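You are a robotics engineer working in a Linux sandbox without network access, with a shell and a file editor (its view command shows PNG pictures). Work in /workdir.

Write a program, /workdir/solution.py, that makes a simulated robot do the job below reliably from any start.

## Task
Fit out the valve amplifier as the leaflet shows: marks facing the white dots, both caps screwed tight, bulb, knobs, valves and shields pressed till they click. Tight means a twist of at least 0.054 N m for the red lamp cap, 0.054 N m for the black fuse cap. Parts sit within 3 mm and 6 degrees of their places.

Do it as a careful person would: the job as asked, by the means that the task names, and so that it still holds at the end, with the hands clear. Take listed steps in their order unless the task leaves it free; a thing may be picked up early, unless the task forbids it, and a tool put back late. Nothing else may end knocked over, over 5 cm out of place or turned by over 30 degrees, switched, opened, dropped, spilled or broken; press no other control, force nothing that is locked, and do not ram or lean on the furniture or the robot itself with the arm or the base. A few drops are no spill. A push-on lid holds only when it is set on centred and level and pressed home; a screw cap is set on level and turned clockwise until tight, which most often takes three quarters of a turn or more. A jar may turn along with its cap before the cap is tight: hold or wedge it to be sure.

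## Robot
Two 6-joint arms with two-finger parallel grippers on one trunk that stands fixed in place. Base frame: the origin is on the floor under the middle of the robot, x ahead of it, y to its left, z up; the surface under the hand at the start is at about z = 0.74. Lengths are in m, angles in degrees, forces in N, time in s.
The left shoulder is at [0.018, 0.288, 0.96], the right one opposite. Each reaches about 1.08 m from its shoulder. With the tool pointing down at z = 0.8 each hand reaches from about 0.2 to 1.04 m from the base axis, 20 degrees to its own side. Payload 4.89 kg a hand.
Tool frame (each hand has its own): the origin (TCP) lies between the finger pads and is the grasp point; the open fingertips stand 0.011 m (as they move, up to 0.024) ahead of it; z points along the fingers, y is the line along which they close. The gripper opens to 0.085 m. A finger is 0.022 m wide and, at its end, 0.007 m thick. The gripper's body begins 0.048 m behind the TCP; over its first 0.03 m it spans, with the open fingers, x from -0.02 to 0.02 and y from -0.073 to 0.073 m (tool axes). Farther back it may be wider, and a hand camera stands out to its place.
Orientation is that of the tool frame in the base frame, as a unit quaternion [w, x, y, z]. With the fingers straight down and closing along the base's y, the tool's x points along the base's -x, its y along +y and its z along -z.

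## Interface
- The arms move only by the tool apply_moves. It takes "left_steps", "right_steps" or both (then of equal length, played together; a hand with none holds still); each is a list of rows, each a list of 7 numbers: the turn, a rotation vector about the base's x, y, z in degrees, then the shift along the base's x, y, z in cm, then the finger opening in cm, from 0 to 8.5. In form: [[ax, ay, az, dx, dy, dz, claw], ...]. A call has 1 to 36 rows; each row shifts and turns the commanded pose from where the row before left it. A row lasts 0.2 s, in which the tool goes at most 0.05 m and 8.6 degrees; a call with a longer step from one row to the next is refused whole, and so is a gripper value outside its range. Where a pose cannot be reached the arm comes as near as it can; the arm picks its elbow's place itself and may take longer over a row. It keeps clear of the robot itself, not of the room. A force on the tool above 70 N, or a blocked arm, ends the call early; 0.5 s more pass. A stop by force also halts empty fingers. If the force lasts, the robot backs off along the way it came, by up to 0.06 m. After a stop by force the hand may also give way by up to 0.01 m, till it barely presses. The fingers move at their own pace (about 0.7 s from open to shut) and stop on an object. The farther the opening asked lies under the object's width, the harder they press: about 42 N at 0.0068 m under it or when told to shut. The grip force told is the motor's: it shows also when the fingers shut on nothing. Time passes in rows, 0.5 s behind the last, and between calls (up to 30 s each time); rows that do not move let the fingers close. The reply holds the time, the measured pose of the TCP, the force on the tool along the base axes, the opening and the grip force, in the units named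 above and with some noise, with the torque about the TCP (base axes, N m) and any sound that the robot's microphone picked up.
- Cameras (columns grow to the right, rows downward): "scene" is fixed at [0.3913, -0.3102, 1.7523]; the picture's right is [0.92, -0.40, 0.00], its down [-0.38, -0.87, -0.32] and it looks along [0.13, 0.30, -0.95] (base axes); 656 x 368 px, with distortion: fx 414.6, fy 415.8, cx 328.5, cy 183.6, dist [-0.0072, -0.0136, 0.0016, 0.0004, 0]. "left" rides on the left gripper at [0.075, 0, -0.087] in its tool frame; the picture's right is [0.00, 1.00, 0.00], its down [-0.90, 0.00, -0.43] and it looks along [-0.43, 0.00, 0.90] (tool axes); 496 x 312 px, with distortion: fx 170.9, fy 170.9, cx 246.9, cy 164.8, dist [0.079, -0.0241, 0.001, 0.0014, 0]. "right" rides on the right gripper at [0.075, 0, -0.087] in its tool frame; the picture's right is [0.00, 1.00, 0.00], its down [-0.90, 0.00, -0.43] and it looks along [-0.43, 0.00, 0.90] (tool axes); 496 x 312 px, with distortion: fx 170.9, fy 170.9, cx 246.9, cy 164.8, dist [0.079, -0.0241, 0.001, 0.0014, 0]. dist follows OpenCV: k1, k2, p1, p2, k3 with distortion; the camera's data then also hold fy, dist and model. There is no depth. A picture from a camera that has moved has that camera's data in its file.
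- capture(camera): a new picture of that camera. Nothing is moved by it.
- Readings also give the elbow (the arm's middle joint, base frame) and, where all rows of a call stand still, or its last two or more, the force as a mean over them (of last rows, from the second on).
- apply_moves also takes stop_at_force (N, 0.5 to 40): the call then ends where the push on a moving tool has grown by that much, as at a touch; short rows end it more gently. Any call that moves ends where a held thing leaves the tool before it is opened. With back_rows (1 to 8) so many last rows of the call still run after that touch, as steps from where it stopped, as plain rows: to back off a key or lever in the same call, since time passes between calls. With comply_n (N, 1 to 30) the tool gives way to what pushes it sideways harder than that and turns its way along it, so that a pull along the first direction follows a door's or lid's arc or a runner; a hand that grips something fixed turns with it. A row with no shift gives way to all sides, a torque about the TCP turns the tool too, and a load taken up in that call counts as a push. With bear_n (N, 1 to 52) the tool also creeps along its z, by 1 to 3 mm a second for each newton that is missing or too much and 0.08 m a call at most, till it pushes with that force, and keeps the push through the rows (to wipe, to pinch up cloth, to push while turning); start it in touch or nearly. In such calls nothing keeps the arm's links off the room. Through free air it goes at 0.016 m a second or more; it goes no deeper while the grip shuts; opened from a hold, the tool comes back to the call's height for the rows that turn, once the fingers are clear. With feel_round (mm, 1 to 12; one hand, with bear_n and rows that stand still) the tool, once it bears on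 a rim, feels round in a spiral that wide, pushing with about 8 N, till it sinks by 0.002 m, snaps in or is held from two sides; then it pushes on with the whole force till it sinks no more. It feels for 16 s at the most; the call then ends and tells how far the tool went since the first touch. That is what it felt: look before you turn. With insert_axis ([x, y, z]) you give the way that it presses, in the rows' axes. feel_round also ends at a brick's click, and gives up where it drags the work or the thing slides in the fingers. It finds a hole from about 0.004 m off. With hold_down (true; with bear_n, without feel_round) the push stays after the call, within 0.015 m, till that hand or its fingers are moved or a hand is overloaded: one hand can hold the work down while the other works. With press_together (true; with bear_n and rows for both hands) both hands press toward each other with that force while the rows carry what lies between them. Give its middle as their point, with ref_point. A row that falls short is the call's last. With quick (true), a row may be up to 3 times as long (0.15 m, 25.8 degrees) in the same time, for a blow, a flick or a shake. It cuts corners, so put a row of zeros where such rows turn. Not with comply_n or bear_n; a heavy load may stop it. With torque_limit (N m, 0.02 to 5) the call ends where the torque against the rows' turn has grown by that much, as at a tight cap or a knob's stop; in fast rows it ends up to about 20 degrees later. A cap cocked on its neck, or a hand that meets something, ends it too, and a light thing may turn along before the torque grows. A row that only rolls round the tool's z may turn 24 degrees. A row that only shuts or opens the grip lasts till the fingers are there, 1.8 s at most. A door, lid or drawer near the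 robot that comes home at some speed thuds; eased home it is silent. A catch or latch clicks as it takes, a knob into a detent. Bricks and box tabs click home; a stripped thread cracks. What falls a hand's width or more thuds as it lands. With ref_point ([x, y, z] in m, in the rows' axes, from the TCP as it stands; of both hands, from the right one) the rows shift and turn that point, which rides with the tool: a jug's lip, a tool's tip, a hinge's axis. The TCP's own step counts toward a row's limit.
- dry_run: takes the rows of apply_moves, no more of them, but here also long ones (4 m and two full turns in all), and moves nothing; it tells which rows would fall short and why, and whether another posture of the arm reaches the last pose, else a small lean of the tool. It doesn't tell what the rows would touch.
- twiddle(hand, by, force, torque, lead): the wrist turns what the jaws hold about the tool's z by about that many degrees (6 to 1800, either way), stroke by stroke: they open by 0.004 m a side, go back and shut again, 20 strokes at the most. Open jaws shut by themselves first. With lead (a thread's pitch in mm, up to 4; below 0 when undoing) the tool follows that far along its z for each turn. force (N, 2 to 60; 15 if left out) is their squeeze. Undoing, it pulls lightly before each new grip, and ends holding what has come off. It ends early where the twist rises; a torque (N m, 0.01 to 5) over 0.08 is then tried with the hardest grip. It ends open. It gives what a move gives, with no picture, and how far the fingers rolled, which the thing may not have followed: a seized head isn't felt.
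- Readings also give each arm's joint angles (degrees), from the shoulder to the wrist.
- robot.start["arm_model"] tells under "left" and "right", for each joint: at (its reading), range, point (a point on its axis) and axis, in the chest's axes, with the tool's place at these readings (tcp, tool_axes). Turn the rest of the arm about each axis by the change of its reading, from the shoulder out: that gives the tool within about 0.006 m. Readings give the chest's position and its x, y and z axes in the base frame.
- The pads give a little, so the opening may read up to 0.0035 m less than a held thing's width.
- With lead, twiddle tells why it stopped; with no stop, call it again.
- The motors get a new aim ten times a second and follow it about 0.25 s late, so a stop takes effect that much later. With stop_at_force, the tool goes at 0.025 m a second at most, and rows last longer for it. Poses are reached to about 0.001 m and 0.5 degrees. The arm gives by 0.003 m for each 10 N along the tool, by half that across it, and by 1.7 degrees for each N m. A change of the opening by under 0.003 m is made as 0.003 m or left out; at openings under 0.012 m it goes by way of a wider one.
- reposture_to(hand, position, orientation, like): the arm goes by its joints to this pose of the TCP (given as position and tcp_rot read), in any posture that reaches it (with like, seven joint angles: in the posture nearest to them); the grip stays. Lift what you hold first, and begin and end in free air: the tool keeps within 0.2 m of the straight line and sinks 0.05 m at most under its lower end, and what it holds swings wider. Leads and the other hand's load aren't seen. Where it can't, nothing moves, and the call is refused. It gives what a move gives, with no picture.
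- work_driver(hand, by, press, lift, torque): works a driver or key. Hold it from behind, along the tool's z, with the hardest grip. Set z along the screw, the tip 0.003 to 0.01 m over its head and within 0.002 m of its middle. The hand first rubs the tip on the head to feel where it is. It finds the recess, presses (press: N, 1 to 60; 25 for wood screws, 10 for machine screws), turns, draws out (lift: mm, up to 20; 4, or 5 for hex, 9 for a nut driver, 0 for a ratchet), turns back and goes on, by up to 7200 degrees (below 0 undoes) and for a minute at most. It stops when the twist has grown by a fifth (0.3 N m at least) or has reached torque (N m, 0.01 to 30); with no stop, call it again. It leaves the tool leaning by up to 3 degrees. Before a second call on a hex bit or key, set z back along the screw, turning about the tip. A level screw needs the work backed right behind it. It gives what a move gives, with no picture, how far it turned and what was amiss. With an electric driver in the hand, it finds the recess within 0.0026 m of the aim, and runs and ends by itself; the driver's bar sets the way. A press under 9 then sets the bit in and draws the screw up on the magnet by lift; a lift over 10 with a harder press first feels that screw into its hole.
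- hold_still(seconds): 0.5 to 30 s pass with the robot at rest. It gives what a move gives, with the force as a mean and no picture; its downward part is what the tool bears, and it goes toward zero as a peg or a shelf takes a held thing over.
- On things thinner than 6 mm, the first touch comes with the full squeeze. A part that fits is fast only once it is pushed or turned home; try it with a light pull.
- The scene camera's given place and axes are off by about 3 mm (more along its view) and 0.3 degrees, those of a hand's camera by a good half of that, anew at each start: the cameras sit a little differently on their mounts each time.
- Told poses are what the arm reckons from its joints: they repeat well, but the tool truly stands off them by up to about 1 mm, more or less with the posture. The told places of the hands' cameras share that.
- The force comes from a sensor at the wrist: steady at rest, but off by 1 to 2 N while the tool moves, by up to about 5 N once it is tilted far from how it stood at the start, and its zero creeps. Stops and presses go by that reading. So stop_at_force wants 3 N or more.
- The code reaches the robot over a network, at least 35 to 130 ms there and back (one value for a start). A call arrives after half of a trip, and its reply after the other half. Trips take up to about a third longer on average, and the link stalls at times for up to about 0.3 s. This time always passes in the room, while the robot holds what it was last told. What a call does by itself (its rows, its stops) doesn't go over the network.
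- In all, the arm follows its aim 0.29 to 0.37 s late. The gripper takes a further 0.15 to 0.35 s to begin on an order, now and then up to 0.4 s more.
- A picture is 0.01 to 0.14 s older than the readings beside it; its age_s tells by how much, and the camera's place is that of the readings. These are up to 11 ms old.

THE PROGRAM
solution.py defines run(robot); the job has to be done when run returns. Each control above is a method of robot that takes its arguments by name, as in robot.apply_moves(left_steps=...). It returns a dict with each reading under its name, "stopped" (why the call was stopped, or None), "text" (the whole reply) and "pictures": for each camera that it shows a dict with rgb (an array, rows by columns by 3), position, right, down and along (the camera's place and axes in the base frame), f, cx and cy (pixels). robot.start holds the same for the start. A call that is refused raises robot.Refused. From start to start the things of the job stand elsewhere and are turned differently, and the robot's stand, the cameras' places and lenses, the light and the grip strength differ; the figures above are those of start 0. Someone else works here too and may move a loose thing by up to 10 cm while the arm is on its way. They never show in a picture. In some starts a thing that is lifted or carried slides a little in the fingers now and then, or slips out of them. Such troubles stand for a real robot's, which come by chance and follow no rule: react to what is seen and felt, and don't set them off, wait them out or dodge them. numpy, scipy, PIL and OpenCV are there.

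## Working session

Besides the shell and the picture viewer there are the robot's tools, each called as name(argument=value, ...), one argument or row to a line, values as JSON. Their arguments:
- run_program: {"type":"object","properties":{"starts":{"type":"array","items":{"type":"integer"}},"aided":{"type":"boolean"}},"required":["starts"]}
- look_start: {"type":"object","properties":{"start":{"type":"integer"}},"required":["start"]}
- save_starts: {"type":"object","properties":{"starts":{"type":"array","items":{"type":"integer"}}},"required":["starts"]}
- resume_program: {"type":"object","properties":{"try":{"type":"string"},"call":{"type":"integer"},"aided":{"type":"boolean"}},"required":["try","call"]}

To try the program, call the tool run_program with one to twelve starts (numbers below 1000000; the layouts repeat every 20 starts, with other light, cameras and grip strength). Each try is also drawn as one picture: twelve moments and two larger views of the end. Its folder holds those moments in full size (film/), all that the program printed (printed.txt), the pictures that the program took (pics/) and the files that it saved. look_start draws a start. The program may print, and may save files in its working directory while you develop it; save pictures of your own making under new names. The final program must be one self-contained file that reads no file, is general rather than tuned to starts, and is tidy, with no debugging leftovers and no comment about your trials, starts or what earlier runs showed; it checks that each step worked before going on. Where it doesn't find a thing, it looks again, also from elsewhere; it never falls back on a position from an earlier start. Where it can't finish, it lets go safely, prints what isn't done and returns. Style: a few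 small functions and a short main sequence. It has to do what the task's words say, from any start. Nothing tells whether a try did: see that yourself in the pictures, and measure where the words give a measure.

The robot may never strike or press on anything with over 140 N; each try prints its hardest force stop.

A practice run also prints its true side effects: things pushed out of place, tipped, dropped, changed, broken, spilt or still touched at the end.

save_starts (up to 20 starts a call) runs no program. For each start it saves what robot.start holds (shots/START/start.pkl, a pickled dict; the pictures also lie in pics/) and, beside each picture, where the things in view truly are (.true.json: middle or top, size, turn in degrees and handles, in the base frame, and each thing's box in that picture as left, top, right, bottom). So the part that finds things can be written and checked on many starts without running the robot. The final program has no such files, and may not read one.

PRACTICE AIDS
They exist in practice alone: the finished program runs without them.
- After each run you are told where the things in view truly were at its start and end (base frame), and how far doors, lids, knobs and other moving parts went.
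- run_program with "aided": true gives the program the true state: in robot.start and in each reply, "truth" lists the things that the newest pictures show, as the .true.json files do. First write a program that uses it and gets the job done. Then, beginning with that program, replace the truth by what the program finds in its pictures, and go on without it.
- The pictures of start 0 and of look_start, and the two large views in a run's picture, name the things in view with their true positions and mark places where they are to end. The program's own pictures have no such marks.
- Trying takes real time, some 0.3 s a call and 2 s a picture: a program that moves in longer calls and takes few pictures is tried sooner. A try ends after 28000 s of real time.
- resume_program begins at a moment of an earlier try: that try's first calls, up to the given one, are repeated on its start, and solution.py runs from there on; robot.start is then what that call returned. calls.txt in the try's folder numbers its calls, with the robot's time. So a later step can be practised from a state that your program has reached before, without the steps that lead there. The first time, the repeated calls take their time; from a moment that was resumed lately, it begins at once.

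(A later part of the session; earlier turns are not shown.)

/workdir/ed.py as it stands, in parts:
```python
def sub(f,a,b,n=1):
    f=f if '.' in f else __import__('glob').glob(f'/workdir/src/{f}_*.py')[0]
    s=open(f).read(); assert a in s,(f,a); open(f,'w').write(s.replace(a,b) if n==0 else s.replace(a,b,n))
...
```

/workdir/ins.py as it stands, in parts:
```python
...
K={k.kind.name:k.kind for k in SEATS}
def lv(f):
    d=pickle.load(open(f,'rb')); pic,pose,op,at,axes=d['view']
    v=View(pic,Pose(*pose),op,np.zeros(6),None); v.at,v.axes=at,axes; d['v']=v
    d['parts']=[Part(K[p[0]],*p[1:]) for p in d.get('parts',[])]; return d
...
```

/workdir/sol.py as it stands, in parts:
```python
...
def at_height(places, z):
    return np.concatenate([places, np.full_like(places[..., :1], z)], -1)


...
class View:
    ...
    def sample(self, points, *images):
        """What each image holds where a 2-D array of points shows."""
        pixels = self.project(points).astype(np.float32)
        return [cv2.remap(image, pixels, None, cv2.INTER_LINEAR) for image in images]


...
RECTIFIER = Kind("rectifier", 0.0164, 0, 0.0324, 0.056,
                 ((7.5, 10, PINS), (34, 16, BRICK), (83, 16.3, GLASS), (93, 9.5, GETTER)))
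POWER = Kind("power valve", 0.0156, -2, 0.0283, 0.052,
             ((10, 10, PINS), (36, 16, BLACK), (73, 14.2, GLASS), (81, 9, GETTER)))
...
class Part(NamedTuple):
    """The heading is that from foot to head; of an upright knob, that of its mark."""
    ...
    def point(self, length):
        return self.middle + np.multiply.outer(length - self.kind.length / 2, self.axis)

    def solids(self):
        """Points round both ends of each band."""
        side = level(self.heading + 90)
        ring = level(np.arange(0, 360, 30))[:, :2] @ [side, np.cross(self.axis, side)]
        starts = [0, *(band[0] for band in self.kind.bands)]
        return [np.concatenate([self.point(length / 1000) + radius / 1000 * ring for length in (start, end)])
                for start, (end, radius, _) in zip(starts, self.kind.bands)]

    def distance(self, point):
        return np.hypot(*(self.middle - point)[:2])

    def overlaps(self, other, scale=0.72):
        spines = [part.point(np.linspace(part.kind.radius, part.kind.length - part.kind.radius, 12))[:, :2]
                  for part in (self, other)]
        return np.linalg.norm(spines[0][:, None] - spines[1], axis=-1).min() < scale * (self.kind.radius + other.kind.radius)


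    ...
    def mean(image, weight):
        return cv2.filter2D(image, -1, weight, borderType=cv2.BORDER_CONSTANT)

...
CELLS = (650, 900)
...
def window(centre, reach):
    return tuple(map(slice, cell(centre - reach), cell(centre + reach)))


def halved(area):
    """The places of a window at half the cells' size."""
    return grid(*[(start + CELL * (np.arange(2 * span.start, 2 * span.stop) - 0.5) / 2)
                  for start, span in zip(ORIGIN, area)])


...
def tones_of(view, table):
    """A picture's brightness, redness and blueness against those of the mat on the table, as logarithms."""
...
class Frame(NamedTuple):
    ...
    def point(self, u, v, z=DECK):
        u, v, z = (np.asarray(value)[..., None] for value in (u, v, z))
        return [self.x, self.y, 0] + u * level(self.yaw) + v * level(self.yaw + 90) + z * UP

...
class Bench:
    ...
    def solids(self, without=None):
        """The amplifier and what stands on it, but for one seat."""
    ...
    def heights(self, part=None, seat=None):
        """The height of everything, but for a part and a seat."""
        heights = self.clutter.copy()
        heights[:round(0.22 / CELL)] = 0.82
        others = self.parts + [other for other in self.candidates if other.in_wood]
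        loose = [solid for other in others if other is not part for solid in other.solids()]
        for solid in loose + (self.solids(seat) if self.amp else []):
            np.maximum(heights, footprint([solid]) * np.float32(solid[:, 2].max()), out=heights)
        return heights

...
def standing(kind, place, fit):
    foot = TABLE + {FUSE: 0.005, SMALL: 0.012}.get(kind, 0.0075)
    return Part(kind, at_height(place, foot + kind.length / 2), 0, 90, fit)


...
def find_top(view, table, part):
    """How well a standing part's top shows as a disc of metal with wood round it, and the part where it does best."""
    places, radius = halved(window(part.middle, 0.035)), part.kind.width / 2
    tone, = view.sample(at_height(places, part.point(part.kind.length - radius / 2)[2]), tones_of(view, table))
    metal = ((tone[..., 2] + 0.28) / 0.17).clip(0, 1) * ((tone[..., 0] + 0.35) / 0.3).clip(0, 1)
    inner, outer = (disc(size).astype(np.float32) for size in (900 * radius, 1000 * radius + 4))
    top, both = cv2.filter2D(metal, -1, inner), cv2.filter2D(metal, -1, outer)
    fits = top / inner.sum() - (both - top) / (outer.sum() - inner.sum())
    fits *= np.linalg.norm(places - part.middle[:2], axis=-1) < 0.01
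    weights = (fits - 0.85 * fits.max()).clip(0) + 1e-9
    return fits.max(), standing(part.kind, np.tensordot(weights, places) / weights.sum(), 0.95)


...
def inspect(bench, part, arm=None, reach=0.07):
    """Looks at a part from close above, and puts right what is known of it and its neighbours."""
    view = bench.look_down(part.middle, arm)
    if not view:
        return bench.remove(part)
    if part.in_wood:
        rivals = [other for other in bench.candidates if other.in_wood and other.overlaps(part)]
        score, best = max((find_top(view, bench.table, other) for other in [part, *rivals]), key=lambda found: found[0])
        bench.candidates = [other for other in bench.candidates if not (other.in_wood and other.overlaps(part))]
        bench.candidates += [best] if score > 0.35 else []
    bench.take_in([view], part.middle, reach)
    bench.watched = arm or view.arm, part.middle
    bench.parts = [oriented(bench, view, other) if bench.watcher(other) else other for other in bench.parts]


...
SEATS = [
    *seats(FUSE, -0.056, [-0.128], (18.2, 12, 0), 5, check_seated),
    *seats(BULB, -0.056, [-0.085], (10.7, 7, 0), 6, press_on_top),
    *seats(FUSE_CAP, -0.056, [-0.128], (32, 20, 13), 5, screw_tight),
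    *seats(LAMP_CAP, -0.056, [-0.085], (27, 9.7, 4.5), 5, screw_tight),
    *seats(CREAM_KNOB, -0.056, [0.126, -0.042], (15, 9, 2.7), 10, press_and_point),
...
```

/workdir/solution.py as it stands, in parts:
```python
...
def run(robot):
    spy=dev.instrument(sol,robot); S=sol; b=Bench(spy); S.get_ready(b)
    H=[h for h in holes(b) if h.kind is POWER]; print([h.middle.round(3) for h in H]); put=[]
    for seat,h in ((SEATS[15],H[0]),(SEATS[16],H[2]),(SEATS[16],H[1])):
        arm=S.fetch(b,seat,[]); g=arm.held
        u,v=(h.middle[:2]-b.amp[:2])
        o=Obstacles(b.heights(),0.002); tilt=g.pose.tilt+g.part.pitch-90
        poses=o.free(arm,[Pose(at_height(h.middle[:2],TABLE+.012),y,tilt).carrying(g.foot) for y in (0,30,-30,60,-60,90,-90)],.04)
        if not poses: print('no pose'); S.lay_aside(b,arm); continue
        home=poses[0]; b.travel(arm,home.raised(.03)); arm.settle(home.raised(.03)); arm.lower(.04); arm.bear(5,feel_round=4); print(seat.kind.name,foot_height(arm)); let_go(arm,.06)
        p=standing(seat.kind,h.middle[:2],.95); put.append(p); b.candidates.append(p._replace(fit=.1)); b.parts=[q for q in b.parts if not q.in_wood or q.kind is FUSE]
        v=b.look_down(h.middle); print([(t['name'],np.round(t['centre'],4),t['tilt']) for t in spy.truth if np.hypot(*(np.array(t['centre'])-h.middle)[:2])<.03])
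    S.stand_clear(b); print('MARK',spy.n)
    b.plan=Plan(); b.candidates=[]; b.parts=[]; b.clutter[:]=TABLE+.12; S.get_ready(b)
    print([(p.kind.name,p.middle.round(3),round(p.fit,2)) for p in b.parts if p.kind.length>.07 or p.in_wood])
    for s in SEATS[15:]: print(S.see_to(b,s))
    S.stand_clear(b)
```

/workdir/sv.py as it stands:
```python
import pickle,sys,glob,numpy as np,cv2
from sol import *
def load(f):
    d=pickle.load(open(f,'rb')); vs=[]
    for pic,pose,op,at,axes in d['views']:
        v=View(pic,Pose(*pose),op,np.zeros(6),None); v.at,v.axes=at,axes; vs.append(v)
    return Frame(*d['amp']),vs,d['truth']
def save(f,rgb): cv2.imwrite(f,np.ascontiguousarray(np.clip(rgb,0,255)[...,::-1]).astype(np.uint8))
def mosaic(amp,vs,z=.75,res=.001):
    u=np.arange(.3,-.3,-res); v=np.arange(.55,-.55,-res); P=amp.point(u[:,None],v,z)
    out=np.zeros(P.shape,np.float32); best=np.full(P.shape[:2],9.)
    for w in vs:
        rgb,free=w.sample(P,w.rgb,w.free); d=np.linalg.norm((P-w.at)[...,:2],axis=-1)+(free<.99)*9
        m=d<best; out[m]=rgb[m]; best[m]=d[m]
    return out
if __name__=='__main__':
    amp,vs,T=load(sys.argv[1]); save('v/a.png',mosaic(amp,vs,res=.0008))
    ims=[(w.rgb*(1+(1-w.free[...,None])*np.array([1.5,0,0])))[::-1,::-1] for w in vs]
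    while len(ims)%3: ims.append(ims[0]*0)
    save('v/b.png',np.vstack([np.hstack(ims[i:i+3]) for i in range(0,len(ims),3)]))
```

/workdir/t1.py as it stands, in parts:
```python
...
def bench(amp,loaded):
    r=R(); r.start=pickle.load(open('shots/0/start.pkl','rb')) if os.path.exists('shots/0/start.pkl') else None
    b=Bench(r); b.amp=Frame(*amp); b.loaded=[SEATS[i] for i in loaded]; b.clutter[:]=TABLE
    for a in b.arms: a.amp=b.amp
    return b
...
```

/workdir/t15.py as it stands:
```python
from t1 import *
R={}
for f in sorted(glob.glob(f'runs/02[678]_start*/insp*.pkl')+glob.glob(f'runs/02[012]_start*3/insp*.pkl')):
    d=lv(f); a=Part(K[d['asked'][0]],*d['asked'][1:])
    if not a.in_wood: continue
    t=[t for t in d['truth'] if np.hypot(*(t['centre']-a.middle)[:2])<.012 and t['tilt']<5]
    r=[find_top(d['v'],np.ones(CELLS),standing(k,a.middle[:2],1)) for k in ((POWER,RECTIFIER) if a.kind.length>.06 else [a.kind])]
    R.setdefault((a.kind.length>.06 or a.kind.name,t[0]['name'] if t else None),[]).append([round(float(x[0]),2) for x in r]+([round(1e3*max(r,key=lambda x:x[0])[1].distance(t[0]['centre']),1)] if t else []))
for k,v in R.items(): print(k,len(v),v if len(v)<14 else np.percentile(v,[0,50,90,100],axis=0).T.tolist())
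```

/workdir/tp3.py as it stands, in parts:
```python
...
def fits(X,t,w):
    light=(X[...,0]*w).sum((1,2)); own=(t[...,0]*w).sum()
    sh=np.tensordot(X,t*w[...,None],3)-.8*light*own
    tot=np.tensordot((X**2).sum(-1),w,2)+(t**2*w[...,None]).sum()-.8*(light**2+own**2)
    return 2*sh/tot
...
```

```bash
cd /workdir && cat t1.py && python t15.py && ls runs/028_start9 runs/028_start4 && cat dev.py
```

```text
from ins import *
import os
class R: pass
import sol
def bench(amp,loaded):
    r=R(); r.start=pickle.load(open('shots/0/start.pkl','rb')) if os.path.exists('shots/0/start.pkl') else None
    b=Bench(r); b.amp=Frame(*amp); b.loaded=[SEATS[i] for i in loaded]; b.clutter[:]=TABLE
    for a in b.arms: a.amp=b.amp
    return b
if __name__=='__main__':
  for n in (15,16,17):
    for amp in [(0.596,-0.09,0),(0.5967,-0.0893,0.1),(0.6955,0.1105,-.1)]:
        b=bench(amp,range(n+1)); seat=SEATS[n]; k=seat.kind; o=Obstacles(b.heights(seat=seat),0.002)
        for arm in b.arms:
            poses=[fingers_at(arm.amp.point(seat.u,seat.v,seat.home+k.length-.019),k.width+.009,t) for t in (0,12,-12,25,-25,50,-50,90)]
            print(n,arm.side,(1e3*o.room(arm,Pose(*map(np.array,zip(*poses))),k.width+.009)).round())
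('fuse', 'mains fuse') 36 [[0.79, 0.86, 0.905, 0.92], [0.0, 0.6499999999999999, 1.2, 2.0]]
('small valve', None) 67 [[0.01, 0.04, 0.05, 0.05]]
('small valve', 'small valve') 9 [[0.84, np.float64(1.1)], [0.82, np.float64(1.1)], [0.78, np.float64(1.9)], [0.81, np.float64(1.9)], [0.78, np.float64(2.0)], [0.78, np.float64(2.0)], [0.78, np.float64(2.1)], [0.78, np.float64(2.0)], [0.77, np.float64(2.3)]]
('fuse', None) 15 [[0.01, 0.03, 0.14799999999999994, 0.28]]
(True, 'rectifier valve') 9 [[0.45, 0.57, np.float64(0.7)], [0.44, 0.52, np.float64(1.2)], [0.43, 0.54, np.float64(0.8)], [0.44, 0.57, np.float64(0.8)], [0.43, 0.44, np.float64(2.1)], [0.42, 0.42, np.float64(2.3)], [0.43, 0.44, np.float64(2.1)], [0.43, 0.43, np.float64(2.2)], [0.41, 0.4, np.float64(6.0)]]
(True, 'power valve') 14 [[0.55, 0.58, 0.6950000000000001, 0.71], [0.35, 0.41000000000000003, 0.54, 0.57], [0.2, 0.6499999999999999, 1.1500000000000006, 2.8]]
(True, None) 12 [[0.13, 0.06], [0.12, 0.05], [0.04, 0.08], [0.08, 0.02], [0.1, 0.07], [0.11, 0.06], [0.08, 0.04], [0.11, 0.07], [0.12, 0.06], [0.07, 0.01], [0.08, 0.06], [0.13, 0.07]]
runs/028_start4:
calls.txt
deck_013.pkl
deck_026.pkl
deck_029.pkl
deck_036.pkl
deck_037.pkl
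deck_040.pkl
deck_042.pkl
deck_048.pkl
deck_065.pkl
deck_066.pkl
deck_067.pkl
deck_068.pkl
deck_069.pkl
deck_070.pkl
deck_071.pkl
film
film.png
insp_001.pkl
insp_002.pkl
insp_003.pkl
insp_004.pkl
insp_005.pkl
insp_006.pkl
insp_007.pkl
insp_008.pkl
insp_009.pkl
insp_010.pkl
insp_011.pkl
insp_012.pkl
insp_014.pkl
insp_015.pkl
insp_016.pkl
insp_017.pkl
insp_018.pkl
insp_019.pkl
insp_020.pkl
insp_021.pkl
insp_022.pkl
insp_023.pkl
insp_024.pkl
insp_025.pkl
insp_027.pkl
insp_028.pkl
insp_041.pkl
insp_049.pkl
insp_050.pkl
insp_051.pkl
insp_052.pkl
insp_053.pkl
insp_054.pkl
insp_055.pkl
insp_056.pkl
insp_057.pkl
insp_058.pkl
insp_059.pkl
insp_060.pkl
insp_061.pkl
insp_062.pkl
insp_063.pkl
insp_064.pkl
log.txt
pics
printed.txt
solution.py
stripe_030.pkl
stripe_031.pkl
stripe_032.pkl
stripe_033.pkl
stripe_034.pkl
stripe_035.pkl
stripe_038.pkl
stripe_039.pkl
stripe_043.pkl
stripe_044.pkl
stripe_045.pkl
stripe_046.pkl
stripe_047.pkl
survey_1.pkl
survey_2.pkl
survey_3.pkl
survey_4.pkl
survey_5.pkl
survey_6.pkl
survey_7.pkl

runs/028_start9:
calls.txt
deck_013.pkl
deck_030.pkl
deck_031.pkl
deck_032.pkl
deck_033.pkl
deck_034.pkl
deck_035.pkl
deck_036.pkl
deck_037.pkl
deck_039.pkl
deck_046.pkl
deck_047.pkl
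deck_051.pkl
deck_052.pkl
deck_055.pkl
deck_056.pkl
deck_059.pkl
deck_060.pkl
deck_063.pkl
deck_064.pkl
deck_068.pkl
deck_069.pkl
deck_072.pkl
deck_073.pkl
film
film.png
insp_001.pkl
insp_002.pkl
insp_003.pkl
insp_004.pkl
insp_005.pkl
insp_006.pkl
insp_007.pkl
insp_008.pkl
insp_009.pkl
insp_010.pkl
insp_011.pkl
insp_012.pkl
insp_014.pkl
insp_015.pkl
insp_016.pkl
insp_017.pkl
insp_018.pkl
insp_019.pkl
insp_020.pkl
insp_021.pkl
insp_022.pkl
insp_023.pkl
insp_024.pkl
insp_025.pkl
insp_026.pkl
insp_027.pkl
insp_028.pkl
insp_029.pkl
insp_038.pkl
log.txt
pics
printed.txt
solution.py
stripe_040.pkl
stripe_041.pkl
stripe_042.pkl
stripe_043.pkl
stripe_044.pkl
stripe_045.pkl
stripe_048.pkl
stripe_049.pkl
stripe_050.pkl
stripe_053.pkl
stripe_054.pkl
stripe_057.pkl
stripe_058.pkl
stripe_061.pkl
stripe_062.pkl
stripe_065.pkl
stripe_066.pkl
stripe_067.pkl
stripe_070.pkl
stripe_071.pkl
stripe_074.pkl
stripe_075.pkl
survey_1.pkl
survey_2.pkl
survey_3.pkl
survey_4.pkl
survey_5.pkl
import re,sys,pickle,numpy as np,time,traceback,os
np.set_printoptions(precision=4,suppress=True,linewidth=170,legacy='1.25')
LOG=None; STOP=2; DROP=0; RNG=np.random.default_rng()
def log(*a):
    print(*a,file=LOG or sys.stdout)
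def extra(t): 
    t=' | '.join(l for l in t.split('\n') if not re.match(r'(time|left_|right_|chest|left joints|right joints)',l))
    t=re.sub(r'; the commanded pose [^|]*','',t)
    t=re.sub(r'stopped in row (\d+) \(\w+ hand\):',r'row\1',t)
    return t.replace('the force on the tool changed by as much as was asked','FSTOP').replace('it sank and bears again, or is held from two sides','SANK')
class Spy:
    def __init__(s,r):
        global LOG
        LOG=open('log.txt','w',buffering=1)
        s.r=r; s.start=r.start; s.Refused=r.Refused; s.truth=r.start.get('truth'); s.n=0; s.t=0; s.drop=False; s.watch=0
    def __getattr__(s,name):
        def f(**k):
            if name=='apply_moves' and s.drop:
                key=[a for a in k if a.endswith('steps')][0]; rows=[list(r) for r in k[key]]; s.drop=False
                j=int(RNG.integers(1,min(33,len(rows))+1)); rows=rows[:j+3]+[[0]*6+rows[-1][6:]]*max(0,j+3-len(rows)); w=rows[-1][6]
                for r in rows[j-1:]: r[6]=w+1.2
                y=s.r.apply_moves(**{key:rows}); s.n+=1
                x=s.r.apply_moves(**{key:[[0]*6+[w]]*2}); x={**x,'stopped':'test drop'}; s.watch=3
                log('DROP',s.what,f'row {j}/{len(k[key])}',y[key[:-5]+'position'],extra(y['text']),extra(x['text']))
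            else: x=getattr(s.r,name)(**k)
            if name=='capture' and s.watch and x.get('truth'):
                s.watch-=1; log('LANDED',[(t['centre'].round(3).tolist(),t['tilt']) for t in map(lambda t:{**t,'centre':np.array(t['centre'])},x['truth']) if t['name']==NAMES[s.what]])
            s.n+=1; s.t=x.get('time',s.t)
            if 'truth' in x: s.truth=x['truth']
            if name=='capture': log(f'  #{s.n} pic',k['camera'],*([list(x),x['text']] if s.n<5 else [])); return x
            if name=='twiddle': log('TWIST',k['torque'],extra(x['text'])[:70],[q for q in x if q[:4] not in('left','righ')] if 'rolled' not in ''.join(x) else '')
            if name=='dry_run': log('  dry',x['text']); return x
            h=k.get('hand') or ('left' if 'left_steps' in k else 'right')
            o={a:b for a,b in k.items() if not a.endswith('steps') and a not in('hand','insert_axis')}
            log(f'  #{s.n}',h[0].upper(),len(k.get(h+'_steps',[])),o or '','t',x['time'],x[h+'_position'],'F',x[h+'_wrist_force'],'w',x[h+'_gripper_width'],x[h+'_grip_force'],extra(x['text']))
            return x
        return f
NAMES={'fuse':'mains fuse','rectifier':'rectifier valve','power valve':'power valve','small valve':'small valve','shield':'valve shield','lamp cap':'red lamp cap','fuse cap':'black fuse cap','bulb':'pilot bulb','black knob':'black amplifier knob','cream knob':'cream amplifier knob'}
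def instrument(S,robot):
    """logs what the program's steps do"""
    spy=Spy(robot); mm=lambda a:(np.asarray(a)*1e3).round(1); st=dict(views=[],n=0)
    def P(p): return f'{p.kind.name} {p.middle[:2].round(3)} h{p.heading:.0f} fit{p.fit:.2f}'+(' wood' if p.in_wood else '')+(f' PITCH{p.pitch}' if p.toppled else '')+' DECK'*bool(p.on_deck)
    def tr(kind,at):
        ts=[t for t in spy.truth or [] if t['name']==NAMES[kind.name] and np.hypot(*(t['centre']-at)[:2])<.02]
        return min(ts,key=lambda t:np.hypot(*(t['centre']-at)[:2])) if ts else None
    def hook(owner,name,pre=None,post=None):
        f=getattr(owner,name,None)
        if not f: return
        def g(*a,**k):
            if pre: pre(*a,**k)
            r=f(*a,**k)
            if post: post(r,*a,**k)
            return r
        setattr(owner,name,g)
    def keep(tag,v,**k):
        st['n']+=1; pickle.dump(dict(view=(v.picture,tuple(v.pose),v.opening,v.at,v.axes),truth=spy.truth,call=spy.n,**k),open(f'{tag}_{st["n"]:03d}.pkl','wb'))
    def look(v,arm): st['last']=v
    mv=S.Arm.move
    def move(a,*p,**k):
        if len(p)>1 and a.held and RNG.random()<DROP and not st.get('dropped')==id(st.get('seat')): spy.drop=True; spy.what=a.held.part.kind.name; st['dropped']=id(st.get('seat'))
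        return mv(a,*p,**k)
    S.Arm.move=move
    hook(S.Arm,'look',post=look)
    hook(S,'calibrate',post=lambda r,b,a:(st.update(b=b),log('CAL',a.side,np.array(a.amp),mm(a.mount[:3]),np.degrees(a.mount[3:]).round(2))))
    hook(S.Bench,'take_in',pre=lambda b,vs,*a:len(vs)>1 and (st.update(sv=st.get('sv',0)+1),pickle.dump(dict(views=[(v.picture,tuple(v.pose),v.opening,v.at,v.axes) for v in vs],amp=tuple(b.amp),leaflet=tuple(b.leaflet),loaded=[S.SEATS.index(x) for x in b.loaded]),open(f'survey_{st["sv"]}.pkl','wb'))))
    hook(S,'survey',post=lambda r,b,*a:log('SURVEY',len(b.parts),'weak:',[P(p) for p in b.parts if p.fit<.72]))
    def insp(r,b,part,arm=None,reach=0):
        ps=[p for p in b.parts if b.watcher(p)]; o=''
        for p in ps:
            t=tr(p.kind,p.middle); o+=P(p)+(f' err{mm(p.middle-t["centre"])[:2]} yaw{t["yaw"]}' if t else '')
            if t and p.kind in S.KNOBS: o+=f' markerr {S.wrap(p.heading-t["yaw"]-90):.0f}'
        keep('insp',st['last'],amp=tuple(b.amp),parts=[(p.kind.name,*p[1:]) for p in ps],asked=(part.kind.name,*part[1:]),loaded=[S.SEATS.index(x) for x in b.loaded])
        log('INSPECT',f'{st["n"]}',P(part),'->',o)
    hook(S,'inspect',post=insp)
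    hook(S,'pick_up',pre=lambda b,g:log('PICK',g.arm.side,P(g.part),f'yaw{g.pose.yaw:.0f} tilt{g.pose.tilt:.0f} open{mm(g.opening)}'),post=lambda r,b,g:log('HELD',g.part.kind.name,mm(g.arm.width),mm(g.arm.held.foot)))
    def stays(r,b):
        v=st['last']; a=b.worker.amp; keep('deck',v,amp=tuple(a),side=v.arm.side,loaded=[S.SEATS.index(x) for x in b.loaded]); log('STAYS',st['n'],r,np.array([np.linalg.norm(v.project(a.point(*S.DOTS[n]))-p) for n,p in S.find_dots(v,a,.006)]).round(1))
    hook(S,'amplifier_stays',post=stays)
    hook(S,'search_deck',post=lambda r,b,k:[log('ONDECK',P(p),(lambda t:t and (mm(p.middle-t['centre']),t['tilt']))(tr(p.kind,p.middle))) for p in b.parts if p.on_deck])
    hook(S,'lay_aside',pre=lambda b,a:log('LAY',a.held.part.kind.name))
    hook(S,'find_nudge',post=lambda r,b,p:log('ROLL',P(p),r and (r[0].side,mm(r[1]),round(float(r[2].yaw)),r[2].tilt)))
    def true(s,a):
        amp=st['b'].amp; o=np.array([round((amp.x+.004)/.05)*.05-.004+s.u,round((amp.y-.01)/.05)*.05+.01+s.v,0]); t=tr(s.kind,o)
        return f'T({(t["centre"][0]-o[0])*1e3:.0f},{(t["centre"][1]-o[1])*1e3:.0f},{(t["centre"][2]-s.kind.length/2-s.home)*1e3:.0f},{t["tilt"]})' if t else ''
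    def mark(r,v,k):
        if k.middle[2]>.78:
            t=tr(k.kind,k.middle); keep('mark',v,knob=(k.kind.name,*k[1:])); log('MARK',st['n'],r and round(r,1),t and t['yaw']+90)
    hook(S,'find_mark',post=mark)
    def foot(a,tag):
        s=st.get('seat'); 
        if s and st.get('setting') and a.held:
            f=a.pose.at+a.axes@a.held.foot; st['setting'].append(f'{tag}{mm(f-a.amp.point(s.u,s.v,s.home))}'+('*' if a.clicked else '')+true(s,a))
        elif s and a.held and tag[:4]=='bear': log('PRESS',s.kind.name,tag,mm(a.pose.at+a.axes@a.held.foot-a.amp.point(s.u,s.v,s.home)),'*'*a.clicked,true(s,a))
        elif s and not a.held: log('TIPS',s.kind.name,tag,mm(a.tips-s.home-s.kind.length),'*'*a.clicked)
    hook(S.Arm,'lower',post=lambda r,a,*x,**k:foot(a,'touch' if r else 'free'))
    hook(S.Arm,'bear',post=lambda r,a,f,**k:foot(a,('feel' if k else 'bear')+str(f)))
    si=S.set_in
    def set_in(b,a,s,*x):
        st['setting']=[f'{s.kind.name} {a.side[0]} in{mm(s.inside-s.home)}']
        try: return si(b,a,s,*x)
        finally: log('SET',*st.pop('setting'))
    S.set_in=set_in
    hook(S,'find_stripe',post=lambda r,a,s:(keep('stripe',a,seat=S.SEATS.index(s),found=r,amp=tuple(a.arm.amp)),log('STRIPE',st['n'],f'hand{a.pose.yaw:.0f}',r and round(S.wrap(r),1),[(S.wrap(t['yaw']-90),t['tilt']) for t in spy.truth or [] if 'valve' in t['name'] and np.hypot(*(t['centre']-a.arm.amp.point(s.u,s.v))[:2])<.01])))
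    hook(S,'see_to',pre=lambda b,s:(st.update(seat=s),log('FIT',S.SEATS.index(s),s.kind.name,'call',spy.n,'t',spy.t)),post=lambda r,b,s:log('DONE' if r else 'FAILED',s.kind.name))
    def say(*a):
        log('SAYS',*a,'call',spy.n)
        if 'way round' not in a[0] and 'test drop' not in a[0] and a[0] not in st.setdefault('said',[]) and (len(st['said'])<4 or a[0][:4]!='Trou'): print(*a); st['said'].append(a[0])
    S.print=say
    ft=S.see_to
    def fit(b,s):
        if st.get('bad',0)>=STOP: return False
        r=ft(b,s); st['bad']=st.get('bad',0)+(not r); return r
    S.see_to=fit
    return spy
```

```bash
cd /workdir && cat ins.py | head -30; cat > t16.py <<'E'
from t1 import *
from PIL import Image
ims=[];seen={}
for f in sorted(glob.glob(f'runs/028_start*/insp*.pkl')):
    d=lv(f); a=Part(K[d['asked'][0]],*d['asked'][1:])
    if not a.in_wood or a.kind.length<.06: continue
    t=[t for t in d['truth'] if np.hypot(*(t['centre']-a.middle)[:2])<.012 and t['tilt']<5]
    key=(f[:16],t[0]['name'] if t else None)
    seen[key]=seen.get(key,0)+1
    if seen[key]>3 or not t: continue
    v=d['v']; k=RECTIFIER if 'rect' in t[0]['name'] else POWER
    p=standing(k,np.array(t[0]['centre'][:2]),1)
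    places=halved(window(p.middle,.035)); 
    rgb,=v.sample(at_height(places,p.point(k.length-k.width/4)[2]),v.rgb)
    tone,=v.sample(at_height(places,p.point(k.length-k.width/4)[2]),tones_of(v,np.ones(CELLS)))
    metal = ((tone[..., 2] + 0.28) / 0.17).clip(0, 1) * ((tone[..., 0] + 0.35) / 0.3).clip(0, 1)
    n=rgb.shape[0]//2
    print(f,t[0]['name'],(v.at-p.middle).round(3),tone[n-8:n+8,n-8:n+8].mean((0,1)).round(2))
    ims.append(cv2.resize(np.vstack([rgb[:68,:68],np.dstack([metal[:68,:68]*255]*3)]),None,fx=2,fy=2))
Image.fromarray(np.hstack(ims).clip(0,255).astype(np.uint8)).save('v/a.png')
E
python t16.py
```

```text
from sv import *
K={k.kind.name:k.kind for k in SEATS}
def lv(f):
    d=pickle.load(open(f,'rb')); pic,pose,op,at,axes=d['view']
    v=View(pic,Pose(*pose),op,np.zeros(6),None); v.at,v.axes=at,axes; d['v']=v
    d['parts']=[Part(K[p[0]],*p[1:]) for p in d.get('parts',[])]; return d
def crop(v,p,res=.0004,m=.012):
    a=np.arange(-p.kind.length/2-m,p.kind.length/2+m,res); c=np.arange(-p.kind.radius-.006,p.kind.radius+.006,res)
    P=p.middle+a[None,:,None]*level(p.heading)+c[:,None,None]*level(p.heading+90)
    im=cv2.remap(v.rgb,v.project(P).astype(np.float32),None,cv2.INTER_CUBIC); return (im*110/np.median(im[[0,1,-2,-1]])).clip(0,255)
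def sheet(ims,cols,f='v/a.png'):
    h,w=max(i.shape[0] for i in ims),max(i.shape[1] for i in ims)
    ims=[np.pad(i,((0,h+2-i.shape[0]),(0,w+2-i.shape[1]),(0,0))) for i in ims]
    while len(ims)%cols: ims.append(ims[0]*0)
    save(f,np.vstack([np.hstack(ims[i:i+cols]) for i in range(0,len(ims),cols)]))
if __name__=='__main__':
    ims=[]
    for f in sorted(glob.glob(sys.argv[1]+'/insp*.pkl')):
        d=lv(f)
        for p in d['parts']:
            if p.kind.name in sys.argv[2].split(','):
                im=np.ascontiguousarray(crop(d['v'],p)); cv2.putText(im,f.split('start')[1].replace('/insp_',':')[:-4]+f' h{p.heading:.0f}',(2,10),0,.35,(255,255,0),1); ims.append(im)
    sheet(ims[:int(sys.argv[4]) if len(sys.argv)>4 else 99],int(sys.argv[3]))
runs/028_start4/insp_010.pkl rectifier valve [0.001 0.    0.112] [ 0.36 -0.01  0.01]
runs/028_start4/insp_011.pkl power valve [-0.001 -0.001  0.123] [ 0.38 -0.01  0.01]
runs/028_start4/insp_012.pkl power valve [ 0.002 -0.004  0.119] [0.27 0.01 0.01]
runs/028_start4/insp_016.pkl rectifier valve [-0.001  0.002  0.113] [ 0.37 -0.    0.01]
runs/028_start4/insp_017.pkl power valve [-0.002 -0.001  0.125] [ 0.38 -0.01  0.01]
runs/028_start4/insp_021.pkl rectifier valve [0.001 0.003 0.113] [ 0.38 -0.01  0.01]
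runs/028_start9/insp_010.pkl rectifier valve [-0.003  0.003  0.117] [0.36 0.01 0.01]
runs/028_start9/insp_011.pkl power valve [-0.002 -0.002  0.123] [ 0.28 -0.    0.01]
runs/028_start9/insp_012.pkl power valve [ 0.    -0.002  0.123] [0.26 0.01 0.  ]
runs/028_start9/insp_016.pkl rectifier valve [-0.005  0.003  0.119] [ 0.37 -0.    0.01]
runs/028_start9/insp_017.pkl power valve [-0.003 -0.002  0.122] [ 0.28 -0.    0.01]
runs/028_start9/insp_021.pkl rectifier valve [-0.004  0.003  0.118] [0.37 0.   0.01]
```

View /workdir/v/a.png

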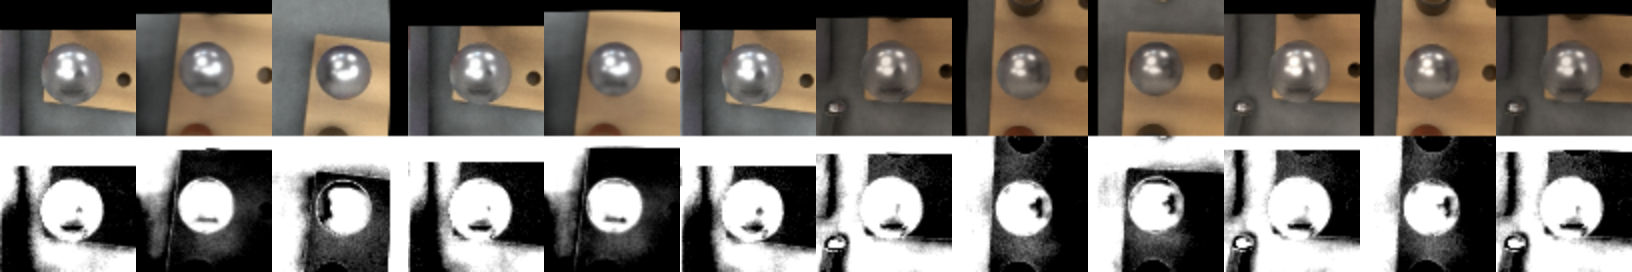

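```bash
cd /workdir && cat ed.py mk.sh && cp solution.py rack_exp.py && python - <<'E'
from ed import *
sub('4','''    """How well a standing part's top shows as a disc of metal with wood round it, and the part where it does best."""''','''    """A standing part where its top shows best as a disc of metal with wood round it; it fits by over 0.7 if it does."""''')
sub('4','''    return fits.max(), standing(part.kind, np.tensordot(weights, places) / weights.sum(), 0.95)''','''    return standing(part.kind, np.tensordot(weights, places) / weights.sum(), (fits.max() > 0.35) * (0.8 + fits.max() / 6))''')
sub('4','''        score, best = max((find_top(view, bench.table, other) for other in [part, *rivals]), key=lambda found: found[0])
        bench.candidates = [other for other in bench.candidates if not (other.in_wood and other.overlaps(part))]
        bench.candidates += [best] if score > 0.35 else []
''','''        found = [find_top(view, bench.table, other) for other in rivals or [part]]
        bench.candidates = [other for other in bench.candidates if not (other.in_wood and other.overlaps(part))]
        bench.candidates += [other for other in found if other.fit > 0.7]
''')
sub('3','''        loose = [solid for other in others if other is not part for solid in other.solids()]''','''        loose = [solid for other in others if not part or other.distance(part.middle) > 0.007 for solid in other.solids()]''')
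E
./mk.sh; grep -n "if not part or" sol.py
```

```text
def sub(f,a,b,n=1):
    f=f if '.' in f else __import__('glob').glob(f'/workdir/src/{f}_*.py')[0]
    s=open(f).read(); assert a in s,(f,a); open(f,'w').write(s.replace(a,b) if n==0 else s.replace(a,b,n))
def put(f,name,text):
    """replace a top-level def/class (or method if name starts with spaces)"""
    import re
    f=f if '.' in f else __import__('glob').glob(f'/workdir/src/{f}_*.py')[0]
    s=open(f).read(); ind=' '*(len(name)-len(name.lstrip())); name=name.strip()
    m=re.search(rf'^{ind}(def|class) {name}\b.*\n(?:(?:{ind} .*)?\n)*',s+'\n',re.M); assert m,name
    body=m.group(0); tail=len(body)-len(body.rstrip('\n'))
    s=(s+'\n')[:m.start()]+(text.strip('\n')+'\n'*tail if text.strip() else '')+(s+'\n')[m.end():]
    open(f,'w').write(s.rstrip('\n')+'\n')
#!/bin/bash
cat /workdir/src/[0-9]*.py > /workdir/sol.py
658:        loose = [solid for other in others if not part or other.distance(part.middle) > 0.007 for solid in other.solids()]
```

```bash
cd /workdir && python - <<'E'
s=open('rack_exp.py').read()
s=s.replace("    for seat,h in ((SEATS[15],H[0]),(SEATS[16],H[2]),(SEATS[16],H[1])):","    import os; n=int(os.getcwd().split('start')[-1])%20\n    todo=[(SEATS[15],H[0]),(SEATS[16],H[2]),(SEATS[16],H[1])]; todo={14:todo[:1],17:todo[1:2]}.get(n,todo)\n    for seat,h in todo:")
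s=s.replace("; print([h.middle.round(3) for h in H])","")
s=s.replace("; print([(t['name'],np.round(t['centre'],4),t['tilt']) for t in spy.truth if np.hypot(*(np.array(t['centre'])-h.middle)[:2])<.03])","")
open('rack_exp.py','w').write(s)
E
cp rack_exp.py solution.py; cat solution.py | sed -n 4,9p
```

```text
def run(robot):
    spy=dev.instrument(sol,robot); S=sol; b=Bench(spy); S.get_ready(b)
    H=[h for h in holes(b) if h.kind is POWER]; put=[]
    import os; n=int(os.getcwd().split('start')[-1])%20
    todo=[(SEATS[15],H[0]),(SEATS[16],H[2]),(SEATS[16],H[1])]; todo={14:todo[:1],17:todo[1:2]}.get(n,todo)
    for seat,h in todo:
```

run_program(
  starts=[4,9,14,17],
  aided=true,
)

```text
start 4: the program ran to its end; ended at 816 s after 350 calls; force stops 0; side effects: none; picture: runs/029_start4/film.png
truly, at the start (base frame, m): mains fuse middle [0.841, -0.315, 0.761], turned -65.0 degrees; small valve middle [0.756, 0.329, 0.75], turned 173.0 degrees; valve shield middle [0.555, -0.06, 0.755], turned -101.0 degrees; small valve middle [0.721, 0.349, 0.75], turned -116.0 degrees; valve shield middle [0.61, -0.239, 0.755], turned 155.0 degrees; small valve middle [0.79, 0.266, 0.75], turned 108.0 degrees; valve shield middle [0.83, -0.054, 0.755], turned -86.0 degrees; power valve middle [0.472, 0.015, 0.755], turned -59.0 degrees; power valve middle [0.525, 0.267, 0.756], turned -107.0 degrees; rectifier valve middle [0.504, 0.17, 0.756], turned -84.0 degrees; cream amplifier knob middle [0.508, -0.275, 0.749], turned 157.0 degrees; black amplifier knob middle [0.556, 0.028, 0.749], turned -29.0 degrees; black amplifier knob middle [0.849, 0.061, 0.749], turned -177.0 degrees; black amplifier knob middle [0.491, -0.18, 0.749], turned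 137.0 degrees; cream amplifier knob middle [0.768, -0.261, 0.749], turned -123.0 degrees; pilot bulb middle [0.605, -0.335, 0.745], turned -38.0 degrees
truly, at the end (base frame, m): mains fuse middle [0.841, -0.315, 0.761], turned -65.0 degrees; small valve middle [0.756, 0.329, 0.75], turned 173.0 degrees; valve shield middle [0.555, -0.06, 0.755], turned -101.0 degrees; small valve middle [0.721, 0.349, 0.75], turned -116.0 degrees; valve shield middle [0.61, -0.239, 0.755], turned 155.0 degrees; small valve middle [0.79, 0.266, 0.75], turned 108.0 degrees; valve shield middle [0.83, -0.054, 0.755], turned -86.0 degrees; power valve middle [0.696, -0.06, 0.833], turned -91.0 degrees; power valve middle [0.696, -0.111, 0.833], turned -90.0 degrees; rectifier valve middle [0.696, -0.164, 0.839], turned -90.0 degrees; cream amplifier knob middle [0.508, -0.275, 0.749], turned 157.0 degrees; black amplifier knob middle [0.556, 0.028, 0.749], turned -29.0 degrees; black amplifier knob middle [0.849, 0.061, 0.749], turned -177.0 degrees; black amplifier knob middle [0.491, -0.18, 0.749], turned 137.0 degrees; cream amplifier knob middle [0.768, -0.261, 0.749], turned -123.0 degrees; pilot bulb middle [0.605, -0.335, 0.745], turned -38.0 degrees
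rectifier 0.7482230770560041
power valve 0.7466788173465201
power valve 0.746801128536166
MARK 157
[('fuse', array([ 0.841, -0.315,  0.761]), 0.94), ('rectifier', array([0.683, 0.165, 0.794]), 0.91), ('power valve', array([0.622, 0.173, 0.788]), 0.89), ('power valve', array([0.561, 0.183, 0.788]), 0.88)]
True
True
True

start 9: the program crashed; ended at 254 s after 94 calls; force stops 0; side effects: none; picture: runs/029_start9/film.png
truly, at the start (base frame, m): mains fuse middle [0.579, -0.31, 0.761], turned -75.0 degrees; small valve middle [0.471, 0.29, 0.75], turned -119.0 degrees; valve shield middle [0.418, -0.026, 0.755], turned -79.0 degrees; small valve middle [0.735, 0.114, 0.75], turned 169.0 degrees; valve shield middle [0.411, -0.156, 0.755], turned -79.0 degrees; small valve middle [0.399, 0.034, 0.75], turned -38.0 degrees; valve shield middle [0.741, -0.184, 0.755], turned -161.0 degrees; power valve middle [0.741, 0.049, 0.756], turned -169.0 degrees; power valve middle [0.73, 0.209, 0.756], turned 84.0 degrees; rectifier valve middle [0.604, 0.307, 0.756], turned -71.0 degrees; cream amplifier knob middle [0.597, -0.233, 0.749], turned 125.0 degrees; black amplifier knob middle [0.449, -0.212, 0.749], turned -105.0 degrees; black amplifier knob middle [0.742, -0.011, 0.749], turned 68.0 degrees; black amplifier knob middle [0.417, 0.236, 0.749], turned -99.0 degrees; cream amplifier knob middle [0.476, 0.188, 0.749], turned -42.0 degrees; pilot bulb middle [0.75, -0.273, 0.745], turned -82.0 degrees
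truly, at the end (base frame, m): mains fuse middle [0.579, -0.31, 0.761], turned -75.0 degrees; small valve middle [0.471, 0.29, 0.75], turned -119.0 degrees; small valve middle [0.735, 0.114, 0.75], turned 169.0 degrees; valve shield middle [0.411, -0.156, 0.755], turned -79.0 degrees; valve shield middle [0.741, -0.184, 0.755], turned -161.0 degrees; power valve middle [0.741, 0.049, 0.756], turned -169.0 degrees; power valve middle [0.431, 0.07, 0.781], turned 103.0 degrees; rectifier valve middle [0.677, 0.179, 0.794], turned 180.0 degrees; cream amplifier knob middle [0.597, -0.233, 0.749], turned 125.0 degrees; black amplifier knob middle [0.449, -0.212, 0.749], turned -105.0 degrees; black amplifier knob middle [0.742, -0.011, 0.749], turned 68.0 degrees; black amplifier knob middle [0.417, 0.236, 0.749], turned -99.0 degrees; cream amplifier knob middle [0.476, 0.188, 0.749], turned -42.0 degrees; pilot bulb middle [0.75, -0.273, 0.745], turned -82.0 degrees; red lamp cap middle [0.514, -0.347, 0.75], turned -55.0 degrees; black fuse cap middle [0.73, -0.112, 0.749], turned 133.0 degrees
rectifier 0.7476576080355435
Traceback (most recent call last):
  File "solution.py", line 15, in run
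    home=poses[0]; b.travel(arm,home.raised(.03)); arm.settle(home.raised(.03)); arm.lower(.04); arm.bear(5,feel_round=4); print(seat.kind.name,foot_height(arm)); let_go(arm,.06)
                   ~~~~~~~~^^^^^^^^^^^^^^^^^^^^^^
  File "/workdir/sol.py", line 730, in travel
    raise Trouble(f"the arm was stopped on its way: {arm.reply['stopped']}")
sol.Trouble: the arm was stopped on its way: stopped in row 5 (left hand): the held thing left the tool; the commanded pose is now the measured one

start 14: the program ran to its end; ended at 722 s after 302 calls; force stops 0; side effects: none; picture: runs/029_start14/film.png
truly, at the start (base frame, m): mains fuse middle [0.703, -0.225, 0.761], turned -105.0 degrees; small valve middle [0.75, 0.27, 0.75], turned 41.0 degrees; valve shield middle [0.544, -0.229, 0.755], turned 151.0 degrees; small valve middle [0.724, 0.332, 0.75], turned -78.0 degrees; valve shield middle [0.783, 0.025, 0.755], turned -168.0 degrees; small valve middle [0.456, 0.243, 0.75], turned 176.0 degrees; valve shield middle [0.796, -0.308, 0.755], turned 84.0 degrees; power valve middle [0.492, 0.122, 0.756], turned -102.0 degrees; power valve middle [0.683, 0.34, 0.756], turned -8.0 degrees; rectifier valve middle [0.779, 0.18, 0.756], turned 136.0 degrees; cream amplifier knob middle [0.626, -0.182, 0.749], turned -129.0 degrees; black amplifier knob middle [0.444, 0.16, 0.749], turned -163.0 degrees; black amplifier knob middle [0.448, -0.3, 0.749], turned -62.0 degrees; black amplifier knob middle [0.527, 0.336, 0.749], turned 167.0 degrees; cream amplifier knob middle [0.451, -0.165, 0.749], turned 77.0 degrees; pilot bulb middle [0.434, -0.214, 0.745], turned 156.0 degrees
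truly, at the end (base frame, m): mains fuse middle [0.703, -0.225, 0.761], turned -105.0 degrees; small valve middle [0.759, 0.216, 0.751], turned -29.0 degrees; valve shield middle [0.544, -0.229, 0.755], turned 151.0 degrees; small valve middle [0.725, 0.327, 0.751], turned -77.0 degrees; valve shield middle [0.783, 0.025, 0.755], turned -168.0 degrees; small valve middle [0.456, 0.243, 0.75], turned 176.0 degrees; valve shield middle [0.796, -0.308, 0.755], turned 84.0 degrees; power valve middle [0.646, -0.061, 0.833], turned -89.0 degrees; power valve middle [0.646, -0.01, 0.833], turned -89.0 degrees; rectifier valve middle [0.646, -0.114, 0.839], turned -89.0 degrees; cream amplifier knob middle [0.626, -0.182, 0.749], turned -129.0 degrees; black amplifier knob middle [0.444, 0.16, 0.749], turned -163.0 degrees; black amplifier knob middle [0.448, -0.3, 0.749], turned -62.0 degrees; black amplifier knob middle [0.527, 0.336, 0.749], turned 167.0 degrees; cream amplifier knob middle [0.451, -0.165, 0.749], turned 77.0 degrees; pilot bulb middle [0.434, -0.214, 0.745], turned 156.0 degrees
rectifier 0.7483188158856108
MARK 88
[('power valve', array([0.495, 0.122, 0.756]), 0.87), ('power valve', array([0.686, 0.343, 0.756]), 0.79), ('fuse', array([ 0.703, -0.224,  0.761]), 0.94), ('rectifier', array([0.681, 0.222, 0.794]), 0.89)]
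True
True
True

start 17: the program ran to its end; ended at 744 s after 325 calls; force stops 0; side effects: none; picture: runs/029_start17/film.png
truly, at the start (base frame, m): mains fuse middle [0.629, -0.145, 0.761], turned -85.0 degrees; valve shield middle [0.436, -0.057, 0.755], turned 60.0 degrees; small valve middle [0.719, 0.126, 0.75], turned 91.0 degrees; valve shield middle [0.38, -0.221, 0.755], turned -147.0 degrees; small valve middle [0.555, 0.366, 0.751], turned 83.0 degrees; valve shield middle [0.535, -0.201, 0.755], turned 127.0 degrees; power valve middle [0.696, 0.364, 0.755], turned 104.0 degrees; power valve middle [0.747, 0.403, 0.756], turned -172.0 degrees; rectifier valve middle [0.44, 0.268, 0.756], turned 43.0 degrees; cream amplifier knob middle [0.737, -0.059, 0.749], turned -113.0 degrees; black amplifier knob middle [0.442, 0.114, 0.749], turned 29.0 degrees; black amplifier knob middle [0.376, -0.143, 0.749], turned 73.0 degrees; black amplifier knob middle [0.447, 0.328, 0.749], turned 30.0 degrees; cream amplifier knob middle [0.424, -0.146, 0.749], turned 2.0 degrees; pilot bulb middle [0.512, -0.117, 0.745], turned -87.0 degrees; red lamp cap middle [0.701, -0.205, 0.75], turned -66.0 degrees
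truly, at the end (base frame, m): mains fuse middle [0.629, -0.145, 0.761], turned -85.0 degrees; small valve middle [0.764, 0.316, 0.75], turned -37.0 degrees; valve shield middle [0.436, -0.057, 0.755], turned 60.0 degrees; small valve middle [0.719, 0.126, 0.75], turned 91.0 degrees; valve shield middle [0.38, -0.221, 0.755], turned -147.0 degrees; small valve middle [0.555, 0.366, 0.751], turned 83.0 degrees; valve shield middle [0.535, -0.201, 0.755], turned 127.0 degrees; power valve middle [0.597, 0.04, 0.833], turned -90.0 degrees; power valve middle [0.596, -0.011, 0.833], turned -91.0 degrees; rectifier valve middle [0.596, -0.064, 0.839], turned -89.0 degrees; cream amplifier knob middle [0.737, -0.059, 0.749], turned -113.0 degrees; black amplifier knob middle [0.442, 0.114, 0.749], turned 29.0 degrees; black amplifier knob middle [0.376, -0.143, 0.749], turned 73.0 degrees; black amplifier knob middle [0.447, 0.328, 0.749], turned 30.0 degrees; cream amplifier knob middle [0.424, -0.146, 0.749], turned 2.0 degrees; pilot bulb middle [0.512, -0.117, 0.745], turned -87.0 degrees
power valve 0.7475972932090985
MARK 95
[('rectifier', array([0.439, 0.266, 0.756]), 0.91), ('power valve', array([0.697, 0.364, 0.756]), 0.77), ('fuse', array([ 0.629, -0.145,  0.761]), 0.94), ('power valve', array([0.579, 0.268, 0.788]), 0.89)]
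True
True
True
```

```bash
cd /workdir; tail -12 runs/029_start9/log.txt | cut -c1-220; ls runs/029_start9/film; grep -v '^  #' runs/029_start14/log.txt | cut -c1-170 | grep -i -E "small|ROLL|LAY|SAYS"
```

```text
  #86 L 3  t 228.9 [0.4305, 0.0957, 0.8145] F [0.2, -1.1, 0.4] w 0.0407 0.0 
  #87 L 25  t 234.6 [0.4916, 0.148, 0.8229] F [-0.6, -0.8, -0.4] w 0.0407 0.1 
  #88 pic left
INSPECT 5 power valve [0.438 0.096] h-90 fit1.00 -> power valve [0.433 0.096] h-93 fit0.87 err[-0.9  1.5] yaw-171.0
PICK left power valve [0.433 0.096] h-93 fit0.87 yaw-93 tilt45 open46.0
  #89 L 24  t 245.2 [0.4317, 0.068, 0.8103] F [-0.5, -1.0, 2.6] w 0.0461 0.1 
  #90 L 9 {'stop_at_force': 6} t 247.6 [0.4316, 0.068, 0.7686] F [0.3, -0.6, 1.3] w 0.0461 0.1 
  #91 L 1  t 248.5 [0.4318, 0.0679, 0.7655] F [0.1, -0.1, 2.0] w 0.0461 0.0 
  #92 L 2  t 250.9 [0.4318, 0.0678, 0.7654] F [0.4, -0.4, 1.9] w 0.0284 21.4 
  #93 L 4  t 252.4 [0.4314, 0.068, 0.7949] F [0.6, -0.3, 1.3] w 0.0284 20.6 
HELD power valve 28.4 [43.1 -0.  54.8]
  #94 L 24  t 253.9 [0.434, 0.0716, 0.8488] F [-0.1, -1.0, 1.0] w 0.0216 0.0 row5 the held thing left the tool
00_0s.png
01_13s.png
02_36s.png
03_50s.png
04_64s.png
05_76s.png
06_93s.png
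07_133s.png
08_162s.png
09_187s.png
10_235s.png
11_254s.png
LAY rectifier
SURVEY 18 weak: ['small valve [0.735 0.334] h25 fit0.70']
LAY power valve
```

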